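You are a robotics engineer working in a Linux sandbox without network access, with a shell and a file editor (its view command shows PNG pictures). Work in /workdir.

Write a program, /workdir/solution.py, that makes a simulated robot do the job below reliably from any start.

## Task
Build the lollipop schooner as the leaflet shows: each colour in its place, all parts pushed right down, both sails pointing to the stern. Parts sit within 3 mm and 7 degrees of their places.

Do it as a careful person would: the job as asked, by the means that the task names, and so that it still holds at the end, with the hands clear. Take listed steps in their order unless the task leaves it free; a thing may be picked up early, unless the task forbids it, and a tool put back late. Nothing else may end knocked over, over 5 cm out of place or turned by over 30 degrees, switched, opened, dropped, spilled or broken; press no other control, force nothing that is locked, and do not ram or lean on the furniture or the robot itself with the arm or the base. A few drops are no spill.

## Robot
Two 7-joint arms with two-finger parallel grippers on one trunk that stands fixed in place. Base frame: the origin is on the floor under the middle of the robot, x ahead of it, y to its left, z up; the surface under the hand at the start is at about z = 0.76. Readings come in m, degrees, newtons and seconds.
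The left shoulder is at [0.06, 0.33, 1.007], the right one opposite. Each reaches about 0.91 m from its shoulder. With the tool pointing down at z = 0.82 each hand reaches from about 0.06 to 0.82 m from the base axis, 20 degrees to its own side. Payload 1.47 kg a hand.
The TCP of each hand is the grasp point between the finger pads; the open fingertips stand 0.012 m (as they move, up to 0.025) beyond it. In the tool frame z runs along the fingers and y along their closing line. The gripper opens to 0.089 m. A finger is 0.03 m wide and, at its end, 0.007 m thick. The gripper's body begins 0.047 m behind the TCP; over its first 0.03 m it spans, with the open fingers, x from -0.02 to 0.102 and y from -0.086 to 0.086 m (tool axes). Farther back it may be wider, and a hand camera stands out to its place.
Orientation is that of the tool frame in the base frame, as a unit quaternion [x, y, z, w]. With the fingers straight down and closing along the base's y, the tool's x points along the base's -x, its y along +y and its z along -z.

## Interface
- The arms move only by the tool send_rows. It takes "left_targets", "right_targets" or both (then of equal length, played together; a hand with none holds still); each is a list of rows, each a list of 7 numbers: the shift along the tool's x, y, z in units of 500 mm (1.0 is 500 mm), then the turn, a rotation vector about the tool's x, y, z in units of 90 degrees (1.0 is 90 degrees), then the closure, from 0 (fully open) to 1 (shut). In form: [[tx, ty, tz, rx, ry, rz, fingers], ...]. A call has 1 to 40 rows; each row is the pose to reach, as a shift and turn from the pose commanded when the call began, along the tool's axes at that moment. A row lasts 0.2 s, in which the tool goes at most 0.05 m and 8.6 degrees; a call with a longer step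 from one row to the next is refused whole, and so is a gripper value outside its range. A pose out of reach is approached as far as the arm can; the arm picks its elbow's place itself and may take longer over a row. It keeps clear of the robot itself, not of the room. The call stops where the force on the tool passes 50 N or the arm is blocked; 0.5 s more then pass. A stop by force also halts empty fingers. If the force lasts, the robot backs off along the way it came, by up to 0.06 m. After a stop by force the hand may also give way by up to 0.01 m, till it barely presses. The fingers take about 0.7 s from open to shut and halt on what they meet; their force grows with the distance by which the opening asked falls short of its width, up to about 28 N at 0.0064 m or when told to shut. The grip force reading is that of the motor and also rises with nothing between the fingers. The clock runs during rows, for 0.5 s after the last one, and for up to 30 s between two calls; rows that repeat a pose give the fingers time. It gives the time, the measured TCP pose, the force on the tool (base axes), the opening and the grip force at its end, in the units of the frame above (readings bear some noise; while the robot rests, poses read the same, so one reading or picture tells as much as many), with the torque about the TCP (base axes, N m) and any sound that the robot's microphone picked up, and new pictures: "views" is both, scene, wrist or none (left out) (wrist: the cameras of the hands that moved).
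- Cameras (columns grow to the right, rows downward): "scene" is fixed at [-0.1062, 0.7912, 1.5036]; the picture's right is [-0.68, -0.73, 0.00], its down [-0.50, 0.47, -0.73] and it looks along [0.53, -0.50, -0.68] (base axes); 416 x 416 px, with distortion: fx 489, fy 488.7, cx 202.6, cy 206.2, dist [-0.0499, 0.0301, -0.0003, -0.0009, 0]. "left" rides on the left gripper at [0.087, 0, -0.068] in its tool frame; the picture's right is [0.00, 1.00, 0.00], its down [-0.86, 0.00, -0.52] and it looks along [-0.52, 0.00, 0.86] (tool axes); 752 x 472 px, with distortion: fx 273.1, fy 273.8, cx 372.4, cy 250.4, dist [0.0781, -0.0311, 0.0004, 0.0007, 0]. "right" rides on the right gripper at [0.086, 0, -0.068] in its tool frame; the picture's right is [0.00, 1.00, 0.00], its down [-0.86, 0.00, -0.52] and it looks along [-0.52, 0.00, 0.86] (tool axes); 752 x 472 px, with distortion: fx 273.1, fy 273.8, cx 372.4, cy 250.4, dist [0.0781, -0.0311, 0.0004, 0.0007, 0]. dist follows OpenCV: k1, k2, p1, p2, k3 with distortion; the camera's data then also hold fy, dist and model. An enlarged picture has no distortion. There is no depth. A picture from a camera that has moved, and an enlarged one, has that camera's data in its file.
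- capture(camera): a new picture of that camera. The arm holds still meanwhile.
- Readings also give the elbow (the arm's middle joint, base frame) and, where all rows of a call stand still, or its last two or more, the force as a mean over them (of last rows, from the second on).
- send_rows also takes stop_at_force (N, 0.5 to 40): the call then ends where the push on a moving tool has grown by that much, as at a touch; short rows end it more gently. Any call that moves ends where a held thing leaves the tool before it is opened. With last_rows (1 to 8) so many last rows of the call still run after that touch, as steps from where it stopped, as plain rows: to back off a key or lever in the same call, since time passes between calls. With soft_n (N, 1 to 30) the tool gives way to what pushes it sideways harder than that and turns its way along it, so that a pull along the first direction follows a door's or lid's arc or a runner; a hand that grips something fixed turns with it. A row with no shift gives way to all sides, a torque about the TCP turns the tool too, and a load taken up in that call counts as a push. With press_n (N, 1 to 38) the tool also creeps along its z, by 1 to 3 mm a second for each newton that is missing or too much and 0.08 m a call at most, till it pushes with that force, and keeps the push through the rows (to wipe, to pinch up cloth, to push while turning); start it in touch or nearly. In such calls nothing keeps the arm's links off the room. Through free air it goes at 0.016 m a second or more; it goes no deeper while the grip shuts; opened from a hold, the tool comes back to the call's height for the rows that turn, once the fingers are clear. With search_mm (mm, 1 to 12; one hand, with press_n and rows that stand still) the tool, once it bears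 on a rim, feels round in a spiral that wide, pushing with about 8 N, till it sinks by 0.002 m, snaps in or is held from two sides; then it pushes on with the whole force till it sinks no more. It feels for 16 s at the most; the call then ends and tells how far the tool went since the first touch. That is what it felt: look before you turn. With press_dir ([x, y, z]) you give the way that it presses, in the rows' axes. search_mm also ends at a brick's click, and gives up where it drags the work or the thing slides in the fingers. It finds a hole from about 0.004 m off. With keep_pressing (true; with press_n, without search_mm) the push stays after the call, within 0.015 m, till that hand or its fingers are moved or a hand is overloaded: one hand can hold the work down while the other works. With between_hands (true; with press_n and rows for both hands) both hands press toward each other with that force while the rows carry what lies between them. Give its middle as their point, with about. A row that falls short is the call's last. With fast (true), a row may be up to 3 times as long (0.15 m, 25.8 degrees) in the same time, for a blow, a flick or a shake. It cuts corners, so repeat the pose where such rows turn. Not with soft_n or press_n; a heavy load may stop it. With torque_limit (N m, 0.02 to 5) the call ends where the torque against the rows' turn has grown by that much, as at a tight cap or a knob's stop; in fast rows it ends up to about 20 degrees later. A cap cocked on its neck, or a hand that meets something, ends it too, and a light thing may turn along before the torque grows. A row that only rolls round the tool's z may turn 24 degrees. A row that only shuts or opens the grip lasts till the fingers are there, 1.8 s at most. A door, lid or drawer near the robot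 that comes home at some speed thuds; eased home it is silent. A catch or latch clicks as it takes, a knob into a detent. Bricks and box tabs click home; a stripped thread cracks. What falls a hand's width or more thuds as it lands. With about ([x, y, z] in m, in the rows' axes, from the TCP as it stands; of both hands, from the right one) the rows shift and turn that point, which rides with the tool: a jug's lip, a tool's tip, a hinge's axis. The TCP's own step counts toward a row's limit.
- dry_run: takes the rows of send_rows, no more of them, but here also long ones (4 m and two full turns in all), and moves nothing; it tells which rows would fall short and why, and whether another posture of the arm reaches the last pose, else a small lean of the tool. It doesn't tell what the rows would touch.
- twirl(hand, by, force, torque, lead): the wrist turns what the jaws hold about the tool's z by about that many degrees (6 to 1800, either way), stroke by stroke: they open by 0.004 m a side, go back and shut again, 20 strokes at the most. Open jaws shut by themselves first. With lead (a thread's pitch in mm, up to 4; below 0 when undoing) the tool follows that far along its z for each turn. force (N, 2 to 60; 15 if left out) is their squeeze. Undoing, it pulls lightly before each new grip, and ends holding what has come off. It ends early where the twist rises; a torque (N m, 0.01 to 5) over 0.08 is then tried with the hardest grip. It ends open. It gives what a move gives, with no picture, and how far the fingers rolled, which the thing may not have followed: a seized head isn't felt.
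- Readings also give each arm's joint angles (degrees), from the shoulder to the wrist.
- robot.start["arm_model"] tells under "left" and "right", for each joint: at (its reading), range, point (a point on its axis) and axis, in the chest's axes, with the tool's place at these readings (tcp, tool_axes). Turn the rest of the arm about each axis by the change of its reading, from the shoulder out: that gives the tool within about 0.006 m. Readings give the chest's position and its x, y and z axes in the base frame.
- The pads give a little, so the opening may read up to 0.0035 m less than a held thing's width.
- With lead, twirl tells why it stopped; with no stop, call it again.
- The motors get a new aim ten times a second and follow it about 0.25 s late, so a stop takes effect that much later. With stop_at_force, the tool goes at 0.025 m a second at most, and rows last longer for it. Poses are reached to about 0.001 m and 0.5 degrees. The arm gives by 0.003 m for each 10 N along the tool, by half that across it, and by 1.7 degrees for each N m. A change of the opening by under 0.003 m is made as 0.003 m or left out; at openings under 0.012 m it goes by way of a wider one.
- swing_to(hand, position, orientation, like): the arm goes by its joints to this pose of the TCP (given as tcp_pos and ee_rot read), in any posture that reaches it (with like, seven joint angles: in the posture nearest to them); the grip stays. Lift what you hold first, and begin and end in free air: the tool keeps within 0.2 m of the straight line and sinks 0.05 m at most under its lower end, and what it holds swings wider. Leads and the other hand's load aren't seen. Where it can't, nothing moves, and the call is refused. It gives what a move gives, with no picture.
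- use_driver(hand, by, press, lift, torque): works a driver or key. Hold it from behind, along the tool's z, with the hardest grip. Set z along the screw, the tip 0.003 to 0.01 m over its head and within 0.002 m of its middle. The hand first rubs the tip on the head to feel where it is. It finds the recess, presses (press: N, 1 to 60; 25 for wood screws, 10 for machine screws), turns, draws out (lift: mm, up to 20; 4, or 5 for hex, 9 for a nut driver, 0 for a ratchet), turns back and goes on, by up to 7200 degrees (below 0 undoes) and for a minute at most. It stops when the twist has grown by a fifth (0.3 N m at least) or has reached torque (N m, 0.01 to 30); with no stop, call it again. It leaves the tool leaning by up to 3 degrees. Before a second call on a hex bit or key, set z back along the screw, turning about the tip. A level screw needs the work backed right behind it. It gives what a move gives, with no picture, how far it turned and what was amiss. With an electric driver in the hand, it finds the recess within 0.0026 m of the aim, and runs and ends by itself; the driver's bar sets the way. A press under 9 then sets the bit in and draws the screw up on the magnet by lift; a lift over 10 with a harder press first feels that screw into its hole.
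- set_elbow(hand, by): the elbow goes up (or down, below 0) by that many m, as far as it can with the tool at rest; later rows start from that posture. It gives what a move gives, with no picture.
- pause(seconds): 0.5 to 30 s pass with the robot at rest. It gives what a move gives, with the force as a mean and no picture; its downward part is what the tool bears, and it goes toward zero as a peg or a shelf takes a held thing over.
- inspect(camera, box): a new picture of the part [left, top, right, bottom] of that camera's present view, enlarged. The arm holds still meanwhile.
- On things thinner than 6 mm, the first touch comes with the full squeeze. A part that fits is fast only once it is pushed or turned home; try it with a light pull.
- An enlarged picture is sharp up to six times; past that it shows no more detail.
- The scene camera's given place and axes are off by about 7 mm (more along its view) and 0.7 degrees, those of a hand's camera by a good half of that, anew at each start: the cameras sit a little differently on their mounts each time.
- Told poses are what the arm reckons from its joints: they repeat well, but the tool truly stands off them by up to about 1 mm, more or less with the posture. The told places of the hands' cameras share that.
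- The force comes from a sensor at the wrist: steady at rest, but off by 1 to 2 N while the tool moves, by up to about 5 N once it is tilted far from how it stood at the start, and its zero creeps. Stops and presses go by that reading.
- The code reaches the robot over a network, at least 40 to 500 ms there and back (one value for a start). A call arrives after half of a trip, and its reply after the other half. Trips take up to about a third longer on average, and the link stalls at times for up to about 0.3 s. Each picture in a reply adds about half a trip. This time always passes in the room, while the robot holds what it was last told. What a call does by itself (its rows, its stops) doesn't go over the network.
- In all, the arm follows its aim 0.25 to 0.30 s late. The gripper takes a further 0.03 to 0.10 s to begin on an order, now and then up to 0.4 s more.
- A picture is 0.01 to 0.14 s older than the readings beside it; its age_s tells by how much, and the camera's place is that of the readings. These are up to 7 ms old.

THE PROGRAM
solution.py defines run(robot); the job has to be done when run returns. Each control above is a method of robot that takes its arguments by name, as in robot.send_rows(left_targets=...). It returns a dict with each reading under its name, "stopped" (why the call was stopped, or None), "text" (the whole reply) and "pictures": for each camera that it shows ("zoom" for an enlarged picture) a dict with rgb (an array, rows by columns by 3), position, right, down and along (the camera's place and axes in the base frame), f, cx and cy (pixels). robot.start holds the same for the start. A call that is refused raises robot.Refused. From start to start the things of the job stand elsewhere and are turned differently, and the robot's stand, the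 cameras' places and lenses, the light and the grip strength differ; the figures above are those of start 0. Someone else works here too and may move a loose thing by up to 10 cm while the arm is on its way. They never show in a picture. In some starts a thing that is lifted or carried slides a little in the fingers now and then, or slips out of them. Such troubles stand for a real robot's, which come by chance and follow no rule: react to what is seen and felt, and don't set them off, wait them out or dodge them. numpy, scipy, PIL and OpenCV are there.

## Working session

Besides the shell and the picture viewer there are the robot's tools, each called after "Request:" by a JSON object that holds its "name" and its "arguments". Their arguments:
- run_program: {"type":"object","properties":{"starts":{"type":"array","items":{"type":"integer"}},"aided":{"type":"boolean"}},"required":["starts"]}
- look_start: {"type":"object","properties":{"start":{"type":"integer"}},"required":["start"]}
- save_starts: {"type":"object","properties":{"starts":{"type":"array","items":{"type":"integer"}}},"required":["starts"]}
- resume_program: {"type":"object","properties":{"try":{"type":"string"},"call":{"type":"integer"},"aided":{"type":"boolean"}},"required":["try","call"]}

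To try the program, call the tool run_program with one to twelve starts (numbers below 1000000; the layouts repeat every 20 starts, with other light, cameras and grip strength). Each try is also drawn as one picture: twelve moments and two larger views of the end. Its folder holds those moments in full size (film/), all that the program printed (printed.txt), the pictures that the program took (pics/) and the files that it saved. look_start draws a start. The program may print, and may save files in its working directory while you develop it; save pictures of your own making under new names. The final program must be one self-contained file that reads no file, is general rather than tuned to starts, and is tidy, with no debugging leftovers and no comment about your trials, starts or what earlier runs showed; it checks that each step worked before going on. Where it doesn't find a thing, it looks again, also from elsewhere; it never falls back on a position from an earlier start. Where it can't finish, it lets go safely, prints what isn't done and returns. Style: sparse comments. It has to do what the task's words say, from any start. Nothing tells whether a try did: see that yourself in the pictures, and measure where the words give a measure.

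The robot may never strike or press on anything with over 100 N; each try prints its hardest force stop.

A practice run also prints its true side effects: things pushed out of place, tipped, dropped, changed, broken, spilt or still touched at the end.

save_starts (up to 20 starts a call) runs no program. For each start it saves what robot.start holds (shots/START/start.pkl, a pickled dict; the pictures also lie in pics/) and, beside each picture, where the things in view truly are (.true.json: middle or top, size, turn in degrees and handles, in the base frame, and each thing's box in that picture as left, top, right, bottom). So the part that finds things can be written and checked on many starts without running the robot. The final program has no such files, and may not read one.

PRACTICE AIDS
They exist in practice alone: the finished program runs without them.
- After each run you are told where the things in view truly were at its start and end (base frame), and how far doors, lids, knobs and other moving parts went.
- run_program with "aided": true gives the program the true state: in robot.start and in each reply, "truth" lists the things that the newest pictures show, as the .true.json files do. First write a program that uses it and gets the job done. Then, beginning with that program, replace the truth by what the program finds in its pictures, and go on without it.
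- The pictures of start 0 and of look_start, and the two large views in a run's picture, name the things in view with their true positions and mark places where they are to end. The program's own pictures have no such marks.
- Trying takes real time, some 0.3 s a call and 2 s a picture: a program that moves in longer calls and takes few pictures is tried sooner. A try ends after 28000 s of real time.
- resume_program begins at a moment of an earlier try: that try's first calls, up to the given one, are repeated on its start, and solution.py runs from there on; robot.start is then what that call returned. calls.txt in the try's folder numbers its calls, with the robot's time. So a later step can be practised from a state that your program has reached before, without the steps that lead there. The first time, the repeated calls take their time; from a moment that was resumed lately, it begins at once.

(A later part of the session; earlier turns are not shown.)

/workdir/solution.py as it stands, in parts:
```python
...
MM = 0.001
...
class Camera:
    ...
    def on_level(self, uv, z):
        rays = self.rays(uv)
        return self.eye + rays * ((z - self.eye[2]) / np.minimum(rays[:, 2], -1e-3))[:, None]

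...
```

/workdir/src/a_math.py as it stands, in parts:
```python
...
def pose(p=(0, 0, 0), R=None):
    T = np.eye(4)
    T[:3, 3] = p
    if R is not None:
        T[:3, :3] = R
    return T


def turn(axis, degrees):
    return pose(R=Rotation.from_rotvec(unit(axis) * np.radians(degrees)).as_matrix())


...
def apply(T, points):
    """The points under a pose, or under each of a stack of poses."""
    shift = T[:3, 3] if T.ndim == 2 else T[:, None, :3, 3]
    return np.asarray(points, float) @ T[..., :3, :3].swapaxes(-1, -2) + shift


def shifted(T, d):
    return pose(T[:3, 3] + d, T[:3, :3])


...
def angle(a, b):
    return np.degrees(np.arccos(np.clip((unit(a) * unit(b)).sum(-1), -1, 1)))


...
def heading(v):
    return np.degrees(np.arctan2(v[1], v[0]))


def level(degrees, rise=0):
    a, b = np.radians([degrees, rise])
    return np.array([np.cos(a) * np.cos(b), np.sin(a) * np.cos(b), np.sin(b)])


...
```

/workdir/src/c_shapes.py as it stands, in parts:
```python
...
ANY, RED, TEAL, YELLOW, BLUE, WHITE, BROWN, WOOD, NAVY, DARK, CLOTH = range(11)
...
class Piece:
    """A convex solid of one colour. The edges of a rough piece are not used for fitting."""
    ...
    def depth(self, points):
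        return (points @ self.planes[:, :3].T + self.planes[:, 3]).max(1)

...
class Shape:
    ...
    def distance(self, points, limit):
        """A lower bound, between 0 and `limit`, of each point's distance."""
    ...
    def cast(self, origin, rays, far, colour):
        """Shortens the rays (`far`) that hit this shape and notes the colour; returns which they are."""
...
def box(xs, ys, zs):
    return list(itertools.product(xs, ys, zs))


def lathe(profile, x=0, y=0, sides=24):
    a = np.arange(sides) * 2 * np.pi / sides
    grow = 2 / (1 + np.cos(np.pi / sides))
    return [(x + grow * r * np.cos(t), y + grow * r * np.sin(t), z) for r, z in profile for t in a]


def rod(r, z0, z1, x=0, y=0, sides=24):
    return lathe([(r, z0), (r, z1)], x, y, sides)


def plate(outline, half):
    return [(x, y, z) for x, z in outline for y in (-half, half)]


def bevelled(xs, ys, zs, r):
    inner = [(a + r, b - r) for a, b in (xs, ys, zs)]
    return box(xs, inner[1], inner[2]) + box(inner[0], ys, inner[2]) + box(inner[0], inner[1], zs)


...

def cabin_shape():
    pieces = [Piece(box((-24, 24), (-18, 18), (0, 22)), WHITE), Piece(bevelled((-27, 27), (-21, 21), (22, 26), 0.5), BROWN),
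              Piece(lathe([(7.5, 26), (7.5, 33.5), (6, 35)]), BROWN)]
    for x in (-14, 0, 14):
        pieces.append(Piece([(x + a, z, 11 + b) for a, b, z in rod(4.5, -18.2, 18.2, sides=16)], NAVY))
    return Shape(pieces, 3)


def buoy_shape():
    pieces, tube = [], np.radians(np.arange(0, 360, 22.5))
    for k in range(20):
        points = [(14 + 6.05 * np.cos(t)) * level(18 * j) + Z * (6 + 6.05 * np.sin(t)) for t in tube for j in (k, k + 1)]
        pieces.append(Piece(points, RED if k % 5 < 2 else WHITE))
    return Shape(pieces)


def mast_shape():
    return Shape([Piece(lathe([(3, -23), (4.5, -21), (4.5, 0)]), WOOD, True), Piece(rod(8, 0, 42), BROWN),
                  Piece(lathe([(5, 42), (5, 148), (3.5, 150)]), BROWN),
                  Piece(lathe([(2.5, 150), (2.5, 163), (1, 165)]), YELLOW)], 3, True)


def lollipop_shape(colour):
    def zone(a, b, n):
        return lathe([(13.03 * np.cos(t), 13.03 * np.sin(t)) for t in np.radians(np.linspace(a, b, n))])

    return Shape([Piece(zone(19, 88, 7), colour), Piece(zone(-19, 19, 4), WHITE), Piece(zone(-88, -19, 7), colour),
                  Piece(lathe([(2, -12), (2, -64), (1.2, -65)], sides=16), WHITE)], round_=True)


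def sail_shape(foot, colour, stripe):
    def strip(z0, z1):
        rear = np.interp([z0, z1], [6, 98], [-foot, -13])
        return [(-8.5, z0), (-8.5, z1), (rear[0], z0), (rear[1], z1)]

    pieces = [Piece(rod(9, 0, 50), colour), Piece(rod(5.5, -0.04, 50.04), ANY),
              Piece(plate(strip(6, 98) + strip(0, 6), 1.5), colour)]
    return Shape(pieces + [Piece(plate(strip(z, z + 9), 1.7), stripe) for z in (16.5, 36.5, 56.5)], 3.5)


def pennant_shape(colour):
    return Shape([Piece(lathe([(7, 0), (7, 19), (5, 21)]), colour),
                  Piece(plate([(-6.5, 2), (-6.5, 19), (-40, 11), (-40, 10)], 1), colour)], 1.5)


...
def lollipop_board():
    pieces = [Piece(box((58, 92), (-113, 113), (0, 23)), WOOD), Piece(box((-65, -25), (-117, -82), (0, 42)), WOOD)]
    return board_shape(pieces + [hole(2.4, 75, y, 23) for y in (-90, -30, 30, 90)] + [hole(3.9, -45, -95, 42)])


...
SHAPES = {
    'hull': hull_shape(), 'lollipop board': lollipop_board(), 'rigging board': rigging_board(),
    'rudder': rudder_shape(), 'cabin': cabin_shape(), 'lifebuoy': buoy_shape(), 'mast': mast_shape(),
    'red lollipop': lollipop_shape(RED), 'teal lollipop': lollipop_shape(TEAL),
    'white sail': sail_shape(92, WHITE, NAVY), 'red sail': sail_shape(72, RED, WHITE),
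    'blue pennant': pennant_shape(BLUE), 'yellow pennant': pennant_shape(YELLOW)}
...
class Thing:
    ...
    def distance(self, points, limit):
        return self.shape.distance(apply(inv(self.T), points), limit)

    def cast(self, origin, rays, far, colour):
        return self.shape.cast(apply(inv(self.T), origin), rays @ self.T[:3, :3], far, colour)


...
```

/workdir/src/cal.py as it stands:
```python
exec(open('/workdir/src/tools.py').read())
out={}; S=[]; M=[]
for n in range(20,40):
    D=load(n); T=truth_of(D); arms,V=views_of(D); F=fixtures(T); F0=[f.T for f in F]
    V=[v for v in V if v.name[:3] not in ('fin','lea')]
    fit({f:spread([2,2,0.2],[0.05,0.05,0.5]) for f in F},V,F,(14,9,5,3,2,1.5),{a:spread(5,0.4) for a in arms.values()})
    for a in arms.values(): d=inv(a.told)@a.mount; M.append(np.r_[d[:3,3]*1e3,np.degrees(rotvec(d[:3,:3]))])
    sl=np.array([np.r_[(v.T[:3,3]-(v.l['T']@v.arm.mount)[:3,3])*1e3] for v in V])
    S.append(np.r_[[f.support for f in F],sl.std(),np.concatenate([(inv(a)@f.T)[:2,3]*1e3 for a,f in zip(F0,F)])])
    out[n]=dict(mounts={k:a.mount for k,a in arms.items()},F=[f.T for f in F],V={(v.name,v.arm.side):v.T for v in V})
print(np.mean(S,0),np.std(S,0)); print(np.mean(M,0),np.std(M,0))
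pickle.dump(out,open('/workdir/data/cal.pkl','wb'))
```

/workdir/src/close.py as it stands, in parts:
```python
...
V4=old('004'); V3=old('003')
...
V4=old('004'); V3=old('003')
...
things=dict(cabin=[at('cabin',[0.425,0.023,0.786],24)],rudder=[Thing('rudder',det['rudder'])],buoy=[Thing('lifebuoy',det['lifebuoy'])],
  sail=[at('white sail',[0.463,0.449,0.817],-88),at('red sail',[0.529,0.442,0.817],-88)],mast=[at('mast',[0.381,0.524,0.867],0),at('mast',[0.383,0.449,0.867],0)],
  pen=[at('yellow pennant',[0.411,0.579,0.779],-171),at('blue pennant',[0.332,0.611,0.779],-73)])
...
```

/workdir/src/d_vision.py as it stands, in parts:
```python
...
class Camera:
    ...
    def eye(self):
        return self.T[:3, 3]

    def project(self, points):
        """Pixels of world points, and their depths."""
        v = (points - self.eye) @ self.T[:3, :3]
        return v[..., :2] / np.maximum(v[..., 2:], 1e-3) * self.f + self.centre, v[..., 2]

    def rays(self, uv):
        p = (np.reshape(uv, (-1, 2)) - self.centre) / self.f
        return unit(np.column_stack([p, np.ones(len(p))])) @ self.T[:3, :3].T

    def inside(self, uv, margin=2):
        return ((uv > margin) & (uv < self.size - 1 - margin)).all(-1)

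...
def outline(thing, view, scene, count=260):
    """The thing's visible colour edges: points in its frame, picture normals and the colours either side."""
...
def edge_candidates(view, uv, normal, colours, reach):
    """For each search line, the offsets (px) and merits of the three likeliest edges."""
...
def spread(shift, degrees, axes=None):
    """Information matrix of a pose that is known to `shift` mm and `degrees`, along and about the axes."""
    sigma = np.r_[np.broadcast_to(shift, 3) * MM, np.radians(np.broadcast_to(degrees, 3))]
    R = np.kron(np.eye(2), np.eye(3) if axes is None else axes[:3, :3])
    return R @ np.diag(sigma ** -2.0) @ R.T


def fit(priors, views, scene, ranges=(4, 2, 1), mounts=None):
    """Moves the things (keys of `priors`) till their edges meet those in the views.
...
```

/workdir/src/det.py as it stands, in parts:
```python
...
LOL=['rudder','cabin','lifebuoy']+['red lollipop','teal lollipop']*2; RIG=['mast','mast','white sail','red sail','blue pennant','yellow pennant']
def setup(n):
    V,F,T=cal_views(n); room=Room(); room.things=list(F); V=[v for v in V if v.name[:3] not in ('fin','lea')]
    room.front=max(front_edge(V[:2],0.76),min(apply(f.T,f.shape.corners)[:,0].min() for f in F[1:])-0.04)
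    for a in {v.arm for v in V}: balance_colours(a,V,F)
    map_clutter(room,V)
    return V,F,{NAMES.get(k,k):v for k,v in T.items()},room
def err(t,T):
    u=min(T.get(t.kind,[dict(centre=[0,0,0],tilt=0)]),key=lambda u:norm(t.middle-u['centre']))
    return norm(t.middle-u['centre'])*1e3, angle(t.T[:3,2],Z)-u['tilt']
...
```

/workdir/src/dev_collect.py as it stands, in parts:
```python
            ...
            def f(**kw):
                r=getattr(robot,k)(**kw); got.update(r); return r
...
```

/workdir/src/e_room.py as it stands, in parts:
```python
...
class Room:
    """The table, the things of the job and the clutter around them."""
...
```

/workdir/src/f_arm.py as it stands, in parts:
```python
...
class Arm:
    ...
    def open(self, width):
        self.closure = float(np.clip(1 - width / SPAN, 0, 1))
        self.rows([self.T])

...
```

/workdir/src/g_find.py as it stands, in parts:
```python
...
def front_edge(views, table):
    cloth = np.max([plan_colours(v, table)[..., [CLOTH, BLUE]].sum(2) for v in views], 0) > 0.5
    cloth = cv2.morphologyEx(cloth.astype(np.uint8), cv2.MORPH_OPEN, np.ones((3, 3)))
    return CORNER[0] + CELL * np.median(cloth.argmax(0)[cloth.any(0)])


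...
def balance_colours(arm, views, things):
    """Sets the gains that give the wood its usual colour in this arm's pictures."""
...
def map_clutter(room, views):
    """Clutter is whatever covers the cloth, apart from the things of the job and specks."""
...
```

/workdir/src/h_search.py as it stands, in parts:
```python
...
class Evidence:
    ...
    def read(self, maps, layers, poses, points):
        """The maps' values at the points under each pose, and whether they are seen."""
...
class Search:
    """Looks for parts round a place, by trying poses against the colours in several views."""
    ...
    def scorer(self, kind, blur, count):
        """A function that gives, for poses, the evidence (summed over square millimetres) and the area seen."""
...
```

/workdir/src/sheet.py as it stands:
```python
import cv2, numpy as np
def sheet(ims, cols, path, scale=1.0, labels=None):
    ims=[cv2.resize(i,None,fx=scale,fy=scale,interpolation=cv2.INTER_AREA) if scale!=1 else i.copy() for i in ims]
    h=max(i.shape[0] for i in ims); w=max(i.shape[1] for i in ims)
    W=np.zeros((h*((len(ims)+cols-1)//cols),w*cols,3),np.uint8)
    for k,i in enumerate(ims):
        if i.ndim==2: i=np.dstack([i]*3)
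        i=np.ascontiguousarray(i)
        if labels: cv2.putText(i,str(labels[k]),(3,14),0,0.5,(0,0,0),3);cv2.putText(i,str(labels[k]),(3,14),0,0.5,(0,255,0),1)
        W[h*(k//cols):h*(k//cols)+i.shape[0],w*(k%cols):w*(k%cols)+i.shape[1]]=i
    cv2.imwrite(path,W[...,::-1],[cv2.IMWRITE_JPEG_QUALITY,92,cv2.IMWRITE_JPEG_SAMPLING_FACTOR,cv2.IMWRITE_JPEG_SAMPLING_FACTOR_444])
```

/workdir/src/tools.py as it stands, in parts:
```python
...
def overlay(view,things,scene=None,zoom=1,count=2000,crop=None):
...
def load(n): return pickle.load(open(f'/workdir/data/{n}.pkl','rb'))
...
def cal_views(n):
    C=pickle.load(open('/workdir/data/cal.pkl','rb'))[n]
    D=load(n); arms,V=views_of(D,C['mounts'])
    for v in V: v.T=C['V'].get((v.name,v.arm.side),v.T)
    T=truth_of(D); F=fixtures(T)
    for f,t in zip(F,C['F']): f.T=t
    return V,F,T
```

View /workdir/v/a.jpg

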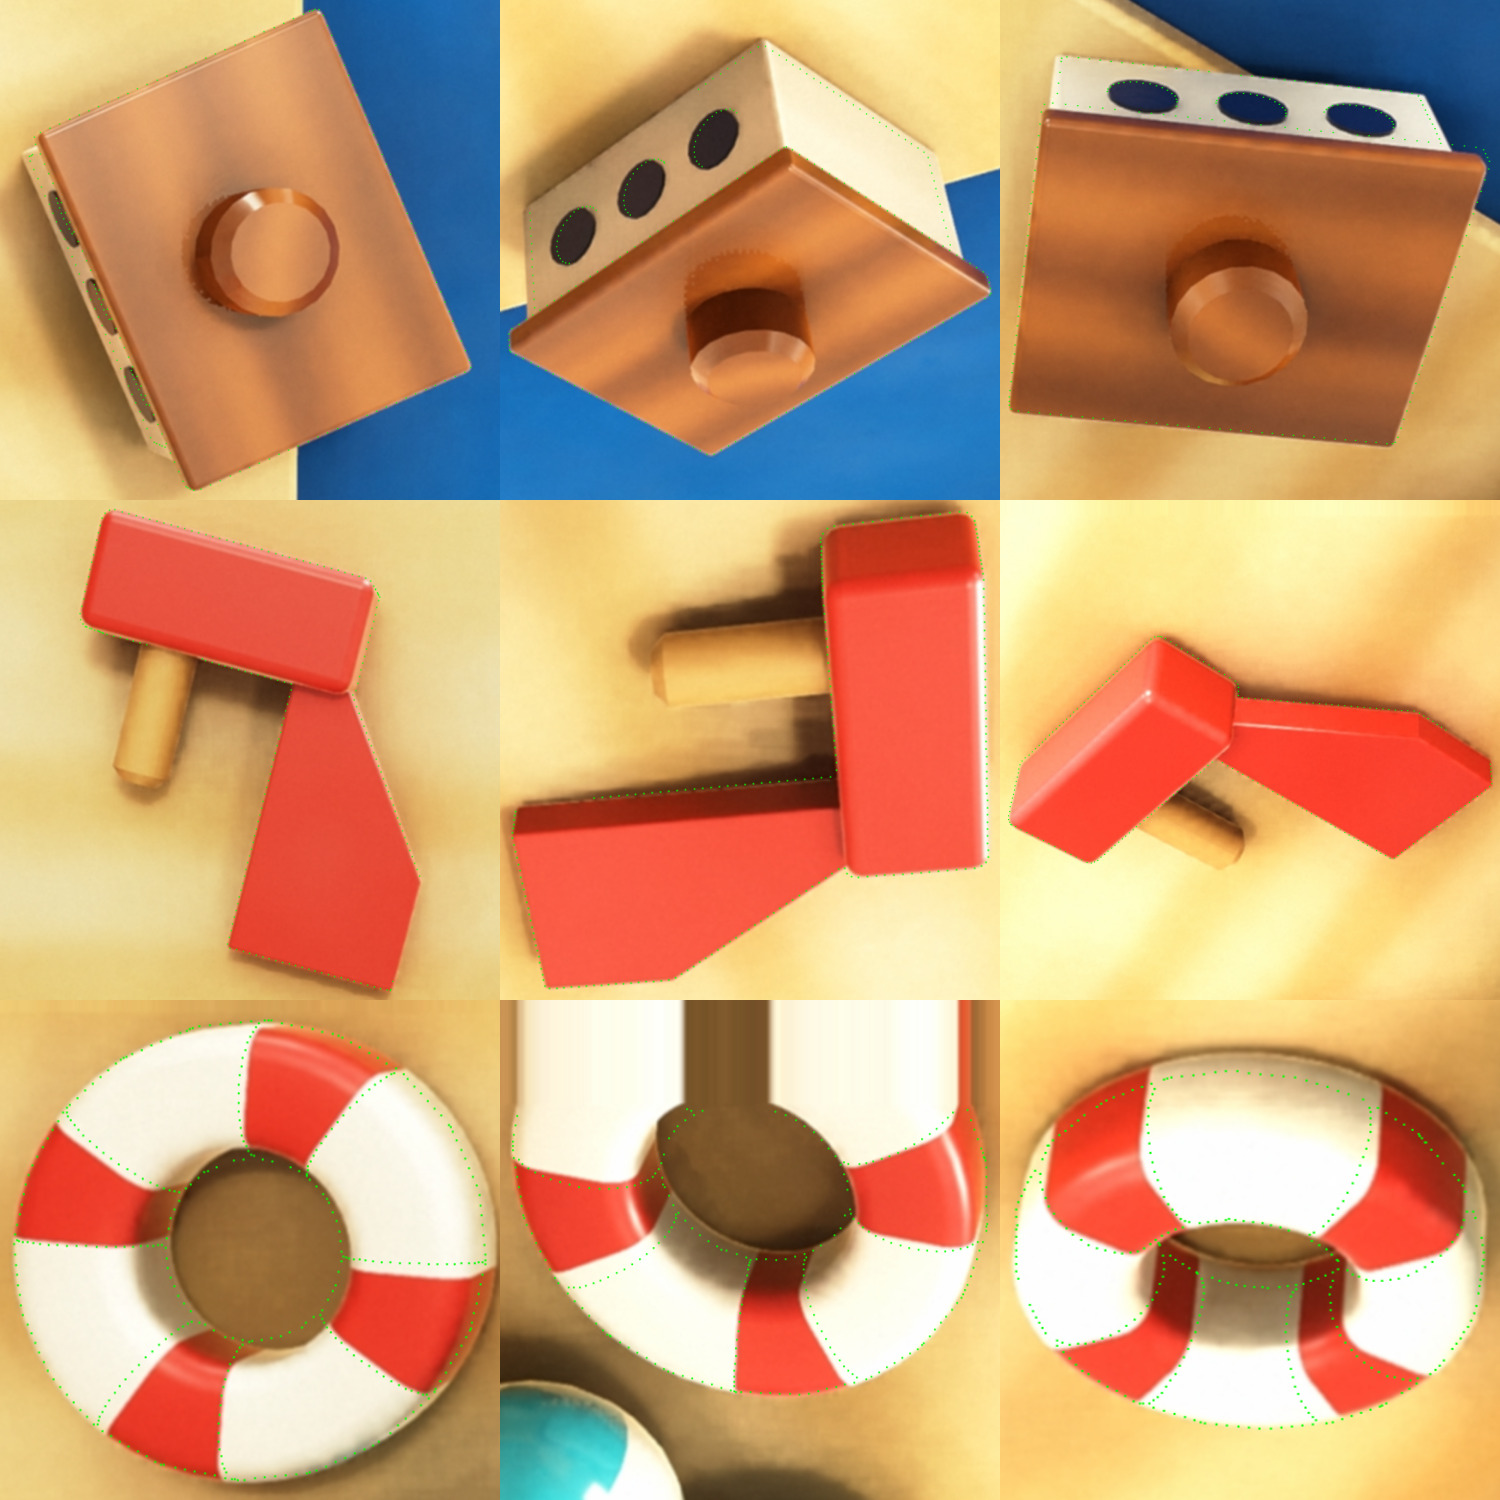

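```bash
cd /workdir; python3 - <<'E'
s=open('src/close.py').read()
i=s.index('ims=[]')
open('src/close0.py','w').write(s[:i])
open('src/close.py','w').write("exec(open('/workdir/src/close0.py').read())\n"+s[i:])
E
cat > src/shapefit.py <<'E'
exec(open('/workdir/src/close0.py').read())
def objective(ts,W,sig=0.3):
    fit({t:spread(3,3) for t in ts},W,F,(1.5,1)); tot=[]
    for v in W:
        for t in ts:
            P,nrm,col=outline(t,v,ts+F,600)
            if len(P)<6: continue
            uv,d=v.project(apply(t.T,P)); k=MM*v.f[0]/np.median(d)
            off,mer=edge_candidates(v,uv,nrm,col,int(max(3,1.5*k)))
            tot.append((mer/(mer.max(1,keepdims=True)+0.05)/(1+(off/k/sig)**2)).max(1))
    return np.concatenate(tot).mean()
def tune(ts,W,make,p,step,rounds=3):
    def ev(p):
        for t in ts: t.shape=make(t,**p)
        return objective(ts,W)
    ev(p); ev(p); best=ev(p)
    for r in range(rounds):
        for k in p:
            for sgn in (1,-1):
                moved=False
                while True:
                    q=dict(p); q[k]=round(p[k]+sgn*step.get(k,1)/2**r,3); T0=[t.T for t in ts]; s=ev(q)
                    if s>best+0.001: best,p,moved=s,q,True
                    else:
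                        for t,T in zip(ts,T0): t.T=T
                        break
                if moved: break
        print(ts[0].kind,round(best,3),p,ts[0].middle*1e3,flush=True)
    ev(p)
def buoy(t,ri,ro,h,c,red):
    prof=[(ri,c),(ri+c,0),(ro-c,0),(ro,c),(ro,h-c),(ro-c,h),(ri+c,h),(ri,h-c)]; P=[]
    for q in range(4):
        for a,b,col in [(0,red/2,RED),(red/2,red,RED)]+[(red+k*(90-red)/4,red+(k+1)*(90-red)/4,WHITE) for k in range(4)]:
            P.append(Piece([r*level(90*q+j+3)+Z*z for r,z in prof for j in (a,b)],col))
    return Shape(P)
def cabin(t,a,b,h,r,px,pz,ra,rb):
    P=[Piece(box((-a,a),(-b,b),(0,h)),WHITE),Piece(bevelled((-ra,ra),(-rb,rb),(h,26),0.5),BROWN),Piece(lathe([(7.5,26),(7.5,33.5),(6,35)]),BROWN)]
    for x in (-px,0,px): P.append(Piece([(x+u,z,pz+w) for u,w,z in rod(r,-b-0.3,b+0.3,sides=16)],NAVY))
    return Shape(P,3)
def mast(t,rb,hb,rp,hp,rt,ht):
    return Shape([Piece(lathe([(3,-23),(4.5,-21),(4.5,0)]),WOOD,True),Piece(rod(rb,0,hb),BROWN),Piece(lathe([(rp,hb),(rp,hp-2),(rp-1.5,hp)]),BROWN),Piece(lathe([(rt,hp),(rt,ht-2),(1,ht)]),YELLOW)],3,True)
def sail(t,hs,z0,top,s0,sp,sw,th):
    foot,colour,stripe=(92,WHITE,NAVY) if t.kind[0]=='w' else (72,RED,WHITE)
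    def strip(a,b):
        rear=np.interp([a,b],[z0,98],[-foot,-top]); return [(-8.5,a),(-8.5,b),(rear[0],a),(rear[1],b)]
    P=[Piece(rod(9,0,hs),colour),Piece(rod(5.5,-0.04,hs+0.04),ANY),Piece(plate(strip(z0,98)+strip(0,z0),th),colour)]
    return Shape(P+[Piece(plate(strip(s0+k*sp,s0+k*sp+sw),th+0.2),stripe) for k in range(3)],3.5)
def pen(t,c,f0,f1,t0,t1,th):
    col=t.shape.pieces[0].colour
    return Shape([Piece(lathe([(7,0),(7,21-c),(7-c,21)]),col),Piece(plate([(-6.5,f0),(-6.5,f1),(-40,t1),(-40,t0)],th),col)],1.5)
P=dict(buoy=(buoy,dict(ri=8,ro=19.3,h=12,c=3,red=30),dict(red=3)),cabin=(cabin,dict(a=25,b=19,h=22,r=4.3,px=14,pz=11,ra=27,rb=21),{}),
 mast=(mast,dict(rb=8,hb=42,rp=5,hp=150,rt=2.5,ht=165),dict(hb=2,hp=2,rt=.5,rp=.5,rb=.5)),sail=(sail,dict(hs=50,z0=6,top=13,s0=16.5,sp=20,sw=9,th=1.5),dict(hs=2,z0=2,top=2,th=.5)),pen=(pen,dict(c=2,f0=2,f1=19,t0=9.6,t1=11.2,th=1),dict(th=.4)))
for k in sys.argv[1:]:
    W=[(V3 if k=='pen' else V4)[k+str(i)] for i in range(3)]
    if k=='buoy': things[k][0].T=shifted(things[k][0].T,np.array([0.4548,-0.140,0.775])-things[k][0].middle)
    for t in things[k]: t.shape=P[k][0](t,**P[k][1])
    fit({t:spread(3,3) for t in things[k]},W,F,(5,3,2))
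    tune(things[k],W,*P[k])
    ims=[]
    for v in W:
        im=overlay(v,things[k],F+things[k],2.01)
        U=np.vstack([v.project(apply(t.T,t.shape.corners))[0] for t in things[k]]); U=U[v.inside(U)]; c=(U.min(0)+U.max(0))/2*2.01; r=max(np.ptp(U,axis=0))*2.01+30
        ims.append(cv2.resize(cv2.getRectSubPix(im,(int(r),int(r)),tuple(c)),(500,500),interpolation=cv2.INTER_AREA))
    sheet(ims,3,f'/workdir/v/s_{k}.jpg',1)
E
export OMP_NUM_THREADS=1 OPENBLAS_NUM_THREADS=1; python3 src/shapefit.py buoy pen cabin & python3 src/shapefit.py mast sail; wait; python3 -c "
import cv2,numpy as np
cv2.imwrite('v/a.jpg',np.vstack([cv2.imread(f'v/s_{k}.jpg') for k in ('buoy','mast','sail')]))"
```

```text
mast 0.681 {'rb': 8, 'hb': 44.0, 'rp': 5, 'hp': 150, 'rt': 3.0, 'ht': 165} [381.16 524.33 865.99]
lifebuoy 0.678 {'ri': 9.0, 'ro': 19.3, 'h': 13.0, 'c': 2.0, 'red': 33.0} [ 454.06 -136.96  783.4 ]
mast 0.686 {'rb': 8, 'hb': 45.0, 'rp': 5, 'hp': 150, 'rt': 3.0, 'ht': 165.5} [381.17 524.47 866.11]
lifebuoy 0.723 {'ri': 9.5, 'ro': 19.3, 'h': 12.5, 'c': 2.0, 'red': 31.5} [ 454.14 -137.21  783.12]
mast 0.705 {'rb': 7.875, 'hb': 45.5, 'rp': 5, 'hp': 150.5, 'rt': 3.0, 'ht': 165.75} [381.21 524.54 865.31]
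lifebuoy 0.784 {'ri': 9.25, 'ro': 19.3, 'h': 12.25, 'c': 1.75, 'red': 31.5} [ 454.11 -137.09  783.34]
yellow pennant 0.674 {'c': 2, 'f0': 2, 'f1': 19, 't0': 11.6, 't1': 11.2, 'th': 1} [411.68 578.9  777.48]
yellow pennant 0.686 {'c': 2, 'f0': 1.5, 'f1': 19, 't0': 11.6, 't1': 11.7, 'th': 1} [411.68 578.79 777.06]
yellow pennant 0.69 {'c': 2, 'f0': 1.5, 'f1': 19.25, 't0': 11.6, 't1': 11.7, 'th': 1} [411.7  578.77 777.11]
white sail 0.577 {'hs': 48.0, 'z0': 6, 'top': 13, 's0': 16.5, 'sp': 20, 'sw': 9, 'th': 1.5} [463.98 448.84 817.39]
cabin 0.782 {'a': 25, 'b': 19, 'h': 22, 'r': 4.3, 'px': 14, 'pz': 11, 'ra': 27, 'rb': 21} [424.3   21.57 786.49]
white sail 0.639 {'hs': 49.0, 'z0': 7.0, 'top': 13, 's0': 16.5, 'sp': 20, 'sw': 9.5, 'th': 1.5} [464.36 448.64 815.91]
cabin 0.802 {'a': 25, 'b': 19, 'h': 22, 'r': 4.8, 'px': 14, 'pz': 11.5, 'ra': 27, 'rb': 21} [424.3   21.57 786.52]
cabin 0.802 {'a': 25, 'b': 19, 'h': 22, 'r': 4.8, 'px': 14, 'pz': 11.5, 'ra': 27, 'rb': 21} [424.3   21.57 786.52]
white sail 0.642 {'hs': 49.0, 'z0': 7.0, 'top': 13, 's0': 16.75, 'sp': 20, 'sw': 9.5, 'th': 1.5} [464.12 448.78 816.58]
```

View /workdir/v/a.jpg

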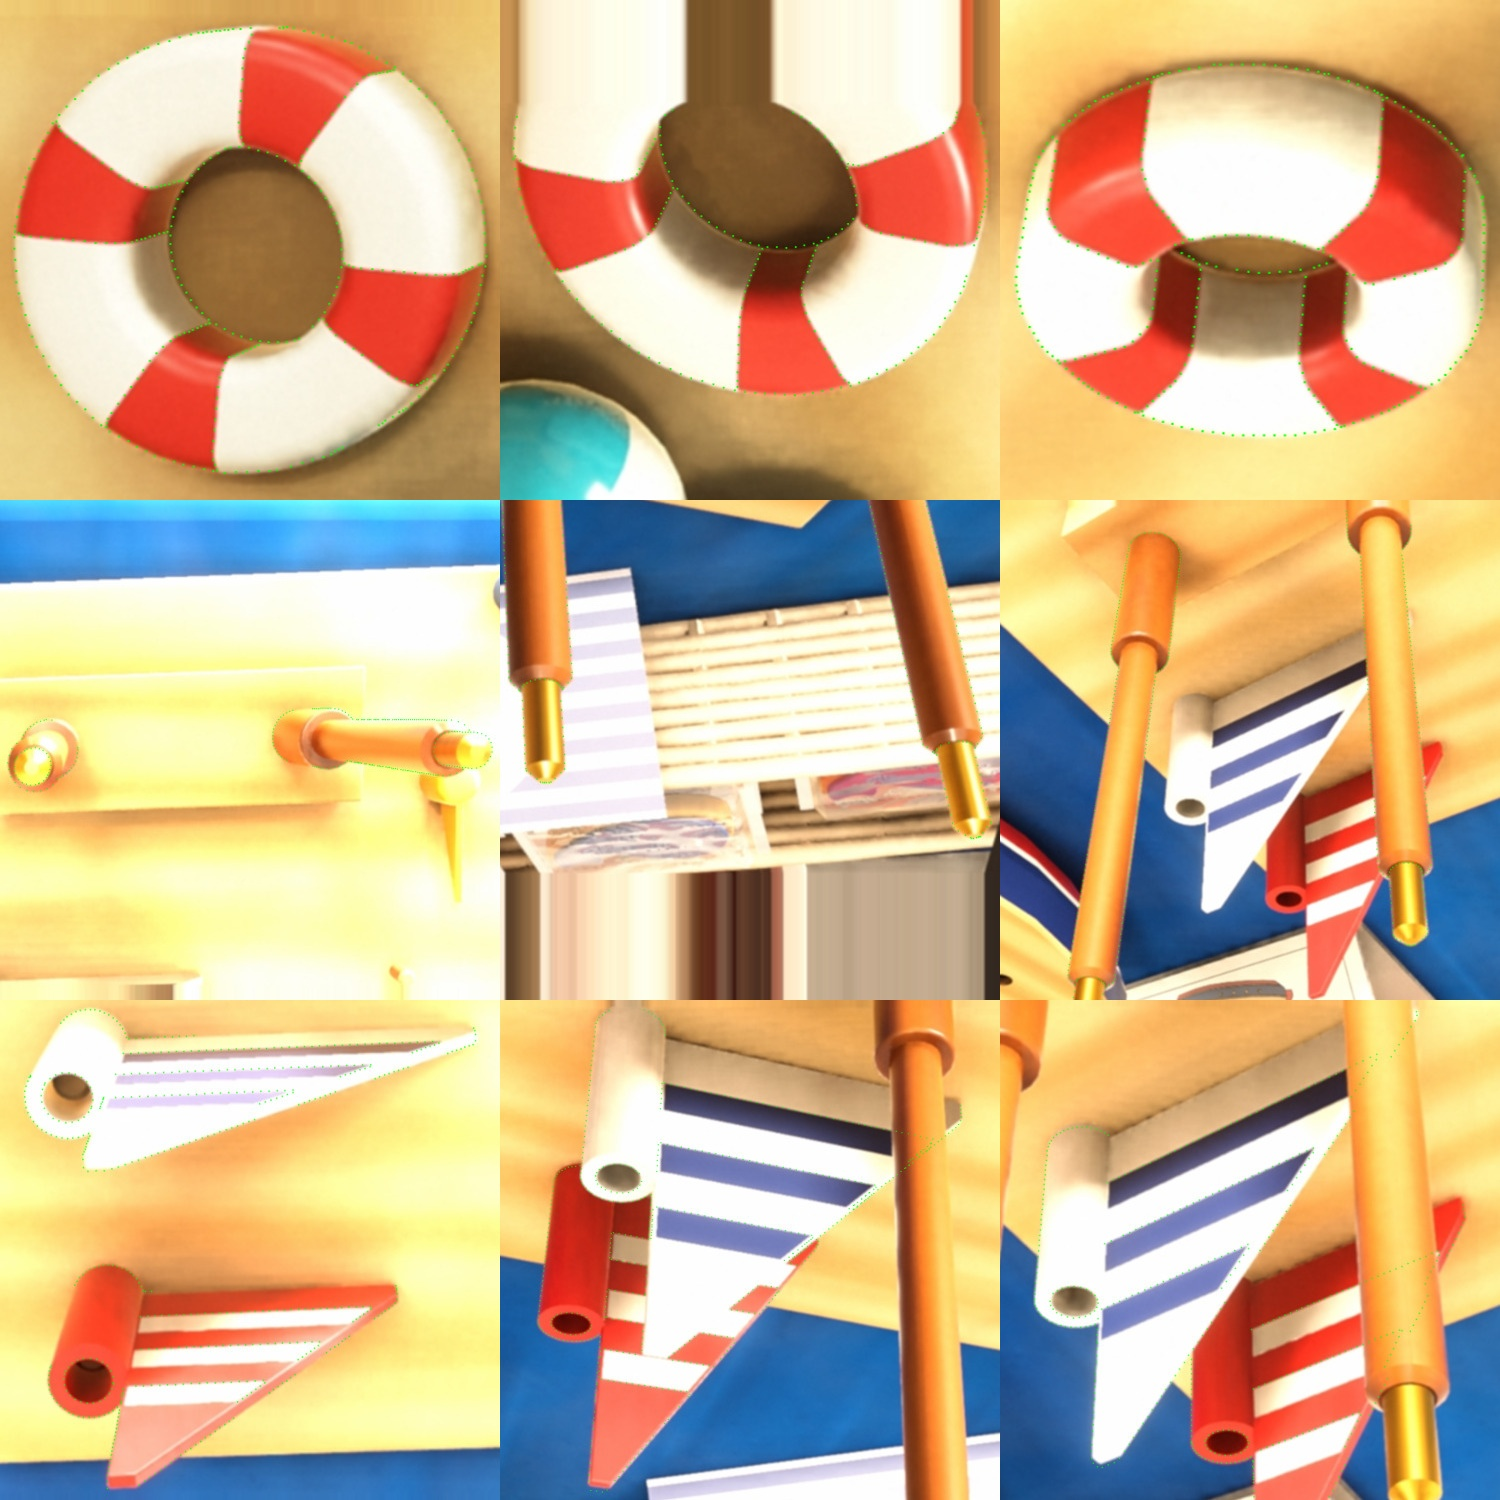

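```bash
cd /workdir; export OMP_NUM_THREADS=1 OPENBLAS_NUM_THREADS=1; sed -i 's/fit({t:spread(3,3) for t in ts},W,F,(1.5,1))/fit({t:spread([3,3,0.001],[0.01,0.01,3]) if t.kind=="lifebuoy" else spread(3,3) for t in ts},W,F,(1.5,1))/; s/dict(ri=8,ro=19.3,h=12,c=3,red=30)/dict(ri=9.8,ro=20.5,h=12,c=2,red=31.5)/; s/fit({t:spread(3,3) for t in things\[k\]},W,F,(5,3,2))/fit({t:spread([3,3,0.001],[.01,.01,3]) for t in things[k]},W,F,(5,3,2))/' src/shapefit.py
sed -i "s/things\[k\]\[0\].T=shifted(things\[k\]\[0\].T,np.array(\[0.4548,-0.140,0.775\])-things\[k\]\[0\].middle)/things[k][0].T=pose([0.4548,-0.140,0.769])@turn(Z,heading(things[k][0].T[:3,0])-(0 if things[k][0].T[2,2]>0 else 33))/" src/shapefit.py;  python3 src/shapefit.py buoy
```

```text
lifebuoy 0.669 {'ri': 9.8, 'ro': 20.5, 'h': 12, 'c': 2, 'red': 31.5} [ 455.21 -140.38  775.  ]
lifebuoy 0.673 {'ri': 9.8, 'ro': 20.5, 'h': 12.5, 'c': 2, 'red': 31.5} [ 455.19 -140.13  775.25]
lifebuoy 0.776 {'ri': 9.55, 'ro': 20.0, 'h': 12.75, 'c': 2, 'red': 31.5} [ 455.12 -140.08  775.37]
```

```bash
cd /workdir; python3 - <<'E'
s=open('src/c_shapes.py').read()
i=s.index('def cabin_shape'); j=s.index('def lollipop_shape')
s=s[:i]+'''def cabin_shape():
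    pieces = [Piece(box((-25, 25), (-19, 19), (0, 22)), WHITE), Piece(bevelled((-27, 27), (-21, 21), (22, 26), 0.5), BROWN),
              Piece(lathe([(7.5, 26), (7.5, 33), (5.5, 35)]), BROWN)]
    for x in (-14, 0, 14):
        pieces.append(Piece([(x + a, z, 11.5 + b) for a, b, z in rod(4.6, -19.3, 19.3, sides=16)], NAVY))
    return Shape(pieces, 3)


def buoy_shape():
    section = [(9.5, 2), (11.5, 0), (18, 0), (20, 2), (20, 10), (18, 12), (11.5, 12), (9.5, 10)]
    cuts = np.add.outer(np.arange(0, 360, 90), [-15.7, 0, 15.7, 30.4, 45, 59.6]).ravel()
    return Shape([Piece([r * level(a) + z * Z for r, z in section for a in ends], RED if k % 6 < 2 else WHITE)
                  for k, ends in enumerate(zip(cuts, np.roll(cuts, -1)))])


def mast_shape():
    return Shape([Piece(lathe([(3, -23), (4.5, -21), (4.5, 0)]), WOOD, True), Piece(lathe([(8, 0), (8, 44), (7, 45)]), BROWN),
                  Piece(lathe([(5, 45), (5, 148.5), (3.5, 150)]), BROWN),
                  Piece(lathe([(3, 150), (3, 162.5), (0.8, 165)]), YELLOW)], 3, True)


'''+s[j:]
s=s.replace("[6, 98]","[7, 98]").replace("strip(6, 98) + strip(0, 6)","strip(7, 98) + strip(0, 7)").replace("strip(z, z + 9), 1.7","strip(z, z + 9.5), 1.7")
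s=s.replace("[(-6.5, 2), (-6.5, 19), (-40, 11), (-40, 10)]","[(-6.5, 1.5), (-6.5, 19), (-40, 11.5), (-40, 10.5)]")
s=s.replace("(0, 23))","(0, 27))").replace("y, 23)","y, 27)")
open('src/c_shapes.py','w').write(s)
E
cat > src/label.py <<'E'
# true poses of all parts per layout -> data/true{n}.pkl
exec(open('/workdir/src/det.py').read().split("if __name__")[0])
def at(kind,c,R): return Thing(kind,shifted(R,np.array(c)-apply(R,SHAPES[kind].middle)))
for n in map(int,sys.argv[1:]):
    V,F,T,room=setup(n); out=[]; s=f'{n}'
    for b,kinds,pre in ((F[1],LOL,'lol'),(F[2],RIG,'rig')):
        W=[v for v in V if v.name[:3]==pre]; S=Search(room,W,b.T[:3,3],0.28,F); got=[]
        for k in dict.fromkeys(kinds):
            if len(T.get(k,[]))!=kinds.count(k): s+=f' COUNT {k}'
            for u in T.get(k,[]):
                if u['tilt']<3: t=at(k,u['centre'],turn(Z,u['yaw']))
                if u['tilt']>=3 or k=='lifebuoy':
                    R=Rotation.random(40000).as_matrix(); R=R[np.abs(angle(R[:,:,2],Z)-u['tilt'])<3]
                    if k=='lifebuoy' and u['tilt']<3: R=np.array([turn(Z,a)[:3,:3] for a in range(0,90,5)])
                    P=np.array([at(k,u['centre'],pose(R=r)).T for r in R]); t=Thing(k,P[S.scorer(k,0.8,300)(P)[0].argmax()])
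                got.append(t)
        fit({t:spread(1,3) for t in got},W,F,(3,2,1.5))
        for t in got:
            e,a=err(t,T); s+=f' {t.kind[:2]+t.kind.split()[-1][0]} {t.support:.1f}'+(f'({e:.0f},{a:.0f})' if e>2.5 or abs(a)>4 else '')
            if t.kind=='lifebuoy' and T[t.kind][0]['tilt']==0: s+=f'[{(heading(t.T[:3,0])-T[t.kind][0]["yaw"])%90:.0f}]'
        out+=got
    print(s,flush=True); pickle.dump([(t.kind,t.T) for t in out],open(f'/workdir/data/true{n}.pkl','wb'))
E
export OMP_NUM_THREADS=1 OPENBLAS_NUM_THREADS=1; python3 src/cal.py; python3 src/label.py $(seq 20 29) > /tmp/o1 & python3 src/label.py $(seq 30 39) > /tmp/o2; wait; cat /tmp/o1 /tmp/o2
```

```text
[ 0.81  0.79  0.79  0.6   0.08 -0.11 -0.29 -0.18 -0.48  0.35] [0.02 0.02 0.03 0.12 0.65 0.67 0.74 0.72 0.78 0.71]
[-0.65  0.63  1.11  0.05 -0.06 -0.08] [2.7  1.87 3.88 0.2  0.24 0.22]
20 rur 0.8 cac 0.7 lil 0.7[0] rel 0.8 rel 0.8 tel 0.8 tel 0.8 mam 0.8 mam 0.8 whs 0.7 res 0.7 blp 0.8 yep 0.6
21 rur 0.7 cac 0.7 lil 0.8[1] rel 0.8 rel 0.8 tel 0.8 tel 0.8 mam 0.7 mam 0.8 whs 0.7 res 0.7 blp 0.7 yep 0.7
22 rur 0.8 cac 0.7 lil 0.7[90] rel 0.8 rel 0.8 tel 0.8 tel 0.8 mam 0.8 mam 0.8 whs 0.7 res 0.7 blp 0.7 yep 0.6
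23 rur 0.8 cac 0.7 lil 0.7[0] rel 0.8 rel 0.8 tel 0.9 tel 0.8 mam 0.7 mam 0.8 whs 0.7 res 0.7 blp 0.7 yep 0.7
24 rur 0.8 cac 0.7 lil 0.7[0] rel 0.8 rel 0.8 tel 0.8 tel 0.9 mam 0.8 mam 0.8 whs 0.7 res 0.7 blp 0.7 yep 0.7
25 rur 0.8 cac 0.7 lil 0.8[1] rel 0.9 rel 0.8 tel 0.9 tel 0.9 mam 0.8 mam 0.8 whs 0.7 res 0.8 blp 0.7 yep 0.7
26 rur 0.3 cac 0.8 lil 0.7[90] rel 0.8 rel 0.8 tel 0.8 tel 0.8 mam 0.7 mam 0.8 whs 0.7 res 0.7 blp 0.7 yep 0.6
27 rur 0.8 cac 0.8 lil 0.7[0] rel 0.8 rel 0.8 tel 0.8 tel 0.8 mam 0.8 mam 0.8 whs 0.7 res 0.7 blp 0.7 yep 0.7
28 rur 0.8 cac 0.7 lil 0.7[0] rel 0.9 rel 0.8 tel 0.8 tel 0.9 mam 0.8 mam 0.8 whs 0.7 res 0.7 blp 0.7 yep 0.7
29 rur 0.8 cac 0.7 lil 0.8 rel 0.8 rel 0.8 tel 0.8 tel 0.8 mam 0.7 mam 0.8 whs 0.7 res 0.7 blp 0.7 yep 0.6
30 rur 0.6 cac 0.7 lil 0.7 rel 0.8 rel 0.8 tel 0.8 tel 0.8 mam 0.8 mam 0.8 whs 0.8 res 0.7 blp 0.7 yep 0.7
31 rur 0.8 cac 0.7 lil 0.8 rel 0.8 rel 0.8 tel 0.8 tel 0.8 mam 0.8 mam 0.8 whs 0.7 res 0.7 blp 0.8 yep 0.7
32 rur 0.7 cac 0.7 lil 0.7[0] rel 0.8 rel 0.8 tel 0.7 tel 0.8 mam 0.8 mam 0.8 whs 0.7 res 0.8 blp 0.7 yep 0.6
33 rur 0.8 cac 0.7 lil 0.8[90] rel 0.8 rel 0.8 tel 0.8 tel 0.8 mam 0.7 mam 0.8 whs 0.7 res 0.7 blp 0.7 yep 0.8
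34 rur 0.8 cac 0.6 lil 0.7[0] rel 0.8 rel 0.9 tel 0.8 tel 0.8 mam 0.8 mam 0.8 whs 0.7 res 0.8 blp 0.8 yep 0.7
35 rur 0.4 cac 0.6 lil 0.8 rel 0.8 rel 0.8 tel 0.8 tel 0.8 mam 0.7 mam 0.8 whs 0.7 res 0.7 blp 0.7 yep 0.7
36 rur 0.7 cac 0.6 lil 0.7[89] rel 0.8 rel 0.8 tel 0.8 tel 0.9 mam 0.8 mam 0.8 whs 0.7 res 0.8 blp 0.8 yep 0.8
37 rur 0.3 cac 0.6 lil 0.7[90] rel 0.8 rel 0.8 tel 0.8 tel 0.8 mam 0.7 mam 0.8 whs 0.7 res 0.7 blp 0.7 yep 0.7
38 rur 0.7 cac 0.7 lil 0.7[0] rel 0.8 rel 0.8 tel 0.8 tel 0.8 mam 0.8 mam 0.8 whs 0.7 res 0.7 blp 0.7 yep 0.7
39 rur 0.8 cac 0.7 lil 0.8[0] rel 0.8 rel 0.9 tel 0.9 tel 0.8 mam 0.8 mam 0.8 whs 0.7 res 0.7 blp 0.7 yep 0.6
```

```bash
cd /workdir; cat > src/gather.py <<'E'
exec(open('/workdir/src/close0.py').read())
out=[]
def take(v,things,room,zoom,step):
    uv=np.mgrid[0:752:step,0:472:step].reshape(2,-1).T
    far,col,wh=v.cast(v.rays(uv),things); sh=(-(-752//step),-(-472//step))
    P=v.on_level(uv,0.76) if 0 else v.eye+v.rays(uv)*((0.76-v.eye[2])/np.minimum(v.rays(uv)[:,2],-1e-3))[:,None]
    d=np.min([f.distance(P,0.2) for f in things[:3]],0)
    col[(wh<0)&(d<0.1)&(room.depth(P)<-0.015)&(P[:,0]>room.front+0.002)]=CLOTH
    col[wh>=len(things)]=np.where(col[wh>=len(things)]==DARK,DARK,ANY)
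    col[(wh==0)&(col!=WOOD)&(col!=DARK)]=ANY
    L=col.reshape(sh).astype('uint8'); k=np.ones((3,3)) if not zoom else np.ones((5,5))
    ok=(cv2.erode(L,k)==cv2.dilate(L,k)).ravel()&(col!=ANY)&(far>0.03)
    rgb=v.rgb[uv[:,1],uv[:,0]]; rgb=np.clip(np.maximum(rgb*v.arm.balance,4*rgb-765),0,255)
    for i in np.unique(wh[ok]):
        for c in np.unique(col[ok&(wh==i)]):
            j=np.flatnonzero(ok&(wh==i)&(col==c)); j=RNG.choice(j,min(len(j),150 if c not in (CLOTH,WOOD) else 400),replace=False)
            out.append(np.column_stack([rgb[j],np.full(len(j),c),np.full(len(j),zoom)]))
for n in range(20,40):
    V,F,T=cal_views(n); room=Room(); room.things=list(F); S=[v for v in V if v.name[:3] not in ('fin','lea')]
    room.front=max(front_edge(V[:2],0.76),min(apply(f.T,f.shape.corners)[:,0].min() for f in F[1:])-0.04)
    for a in {v.arm for v in V}: balance_colours(a,S,F)
    map_clutter(room,S)
    P=[Thing(k,t) for k,t in pickle.load(open(f'data/true{n}.pkl','rb'))]
    if n in (26,35,37): P[0].shape=Shape([Piece(box((-50,30),(-12,12),(-45,25)),ANY)])
    for v in V:
        if v.name[:3] in ('lol','rig'): take(v,F+P,room,0,1)
        elif v.name[:3] in ('hul','fin'): take(v,F+P,room,1,2)
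    if n==20:
        for a in AR.values(): a.balance=[v.arm for v in V if v.arm.side==a.side][0].balance*0+1
        W=[v for k,v in list(V4.items())+list(V3.items()) if k[:-1] in ('cabin','rudder','buoy','sail','mast','pen','lolli','rig','lb')]
        for a in AR.values(): balance_colours(a,[V3[k] for k in V3 if k[:-1]=='hull' or k=='rig'],F); print(a.balance)
        for v in W:
            near=[t for t in P if v.inside(v.project(t.middle)[0])]; T0=[t.T for t in near]
            fit({t:spread(1.5,1) for t in near},[v],F+P,(2,1.5,1))
            for r in range(3): take(v,F+P,room,2,2)
            for t,t0 in zip(near,T0): t.T=t0
A=np.vstack(out).astype('float32'); np.save('data/pix.npy',A); print([(c,[int(((A[:,3]==c)&(A[:,4]==z)).sum()) for z in range(3)]) for c in range(1,11)])
E
export OMP_NUM_THREADS=1 OPENBLAS_NUM_THREADS=1; time python3 src/gather.py
cat > /tmp/p.py <<'E'
exec(open('/workdir/src/tools.py').read())
A=np.load('data/pix.npy'); ims=[]
for c in range(1,11):
    im=np.full((500,300,3),255,'uint8'); B=A[A[:,3]==c]; B=B[RNG.choice(len(B),12000)]; l=np.log(B[:,:3]+6); f=np.c_[l[:,0]-l[:,1],l[:,2]-l[:,1],l.max(1)]
    im[:]=128; im[150]=0; im[:,150]=0; im[300]=0
    u=(150+f[:,0]*70).astype(int).clip(0,299); im[(150-f[:,1]*70).astype(int).clip(0,299),u]=B[:,:3]; im[(499-(f[:,2]-2.5)*63).astype(int).clip(301,499),u]=B[:,:3]; ims.append(im)
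sheet(ims,5,'v/a.jpg',1,'RED TEAL YELLOW BLUE WHITE BROWN WOOD NAVY DARK CLOTH'.split())
E
python3 /tmp/p.py
```

```text
[0.9  1.   1.18]
[0.94 1.   1.14]Traceback (most recent call last):
  File "/workdir/src/gather.py", line 34, in <module>
    fit({t:spread(1.5,1) for t in near},[v],F+P,(2,1.5,1))
    ~~~^^^^^^^^^^^^^^^^^^^^^^^^^^^^^^^^^^^^^^^^^^^^^^^^^^^
  File "/workdir/src/d_vision.py", line 209, in fit
    step = np.linalg.solve(H, J.T @ (weight * aim) - prior @ total)
                                                     ~~~~~~^~~~~~~
ValueError: matmul: Input operand 1 has a mismatch in its core dimension 0, with gufunc signature (n?,k),(k,m?)->(n?,m?) (size 1 is different from 0)

real	0m50.660s
user	0m49.891s
sys	0m0.745s
Traceback (most recent call last):
  File "/tmp/p.py", line 2, in <module>
    A=np.load('data/pix.npy'); ims=[]
FileNotFoundError: [Errno 2] No such file or directory: 'data/pix.npy'
```

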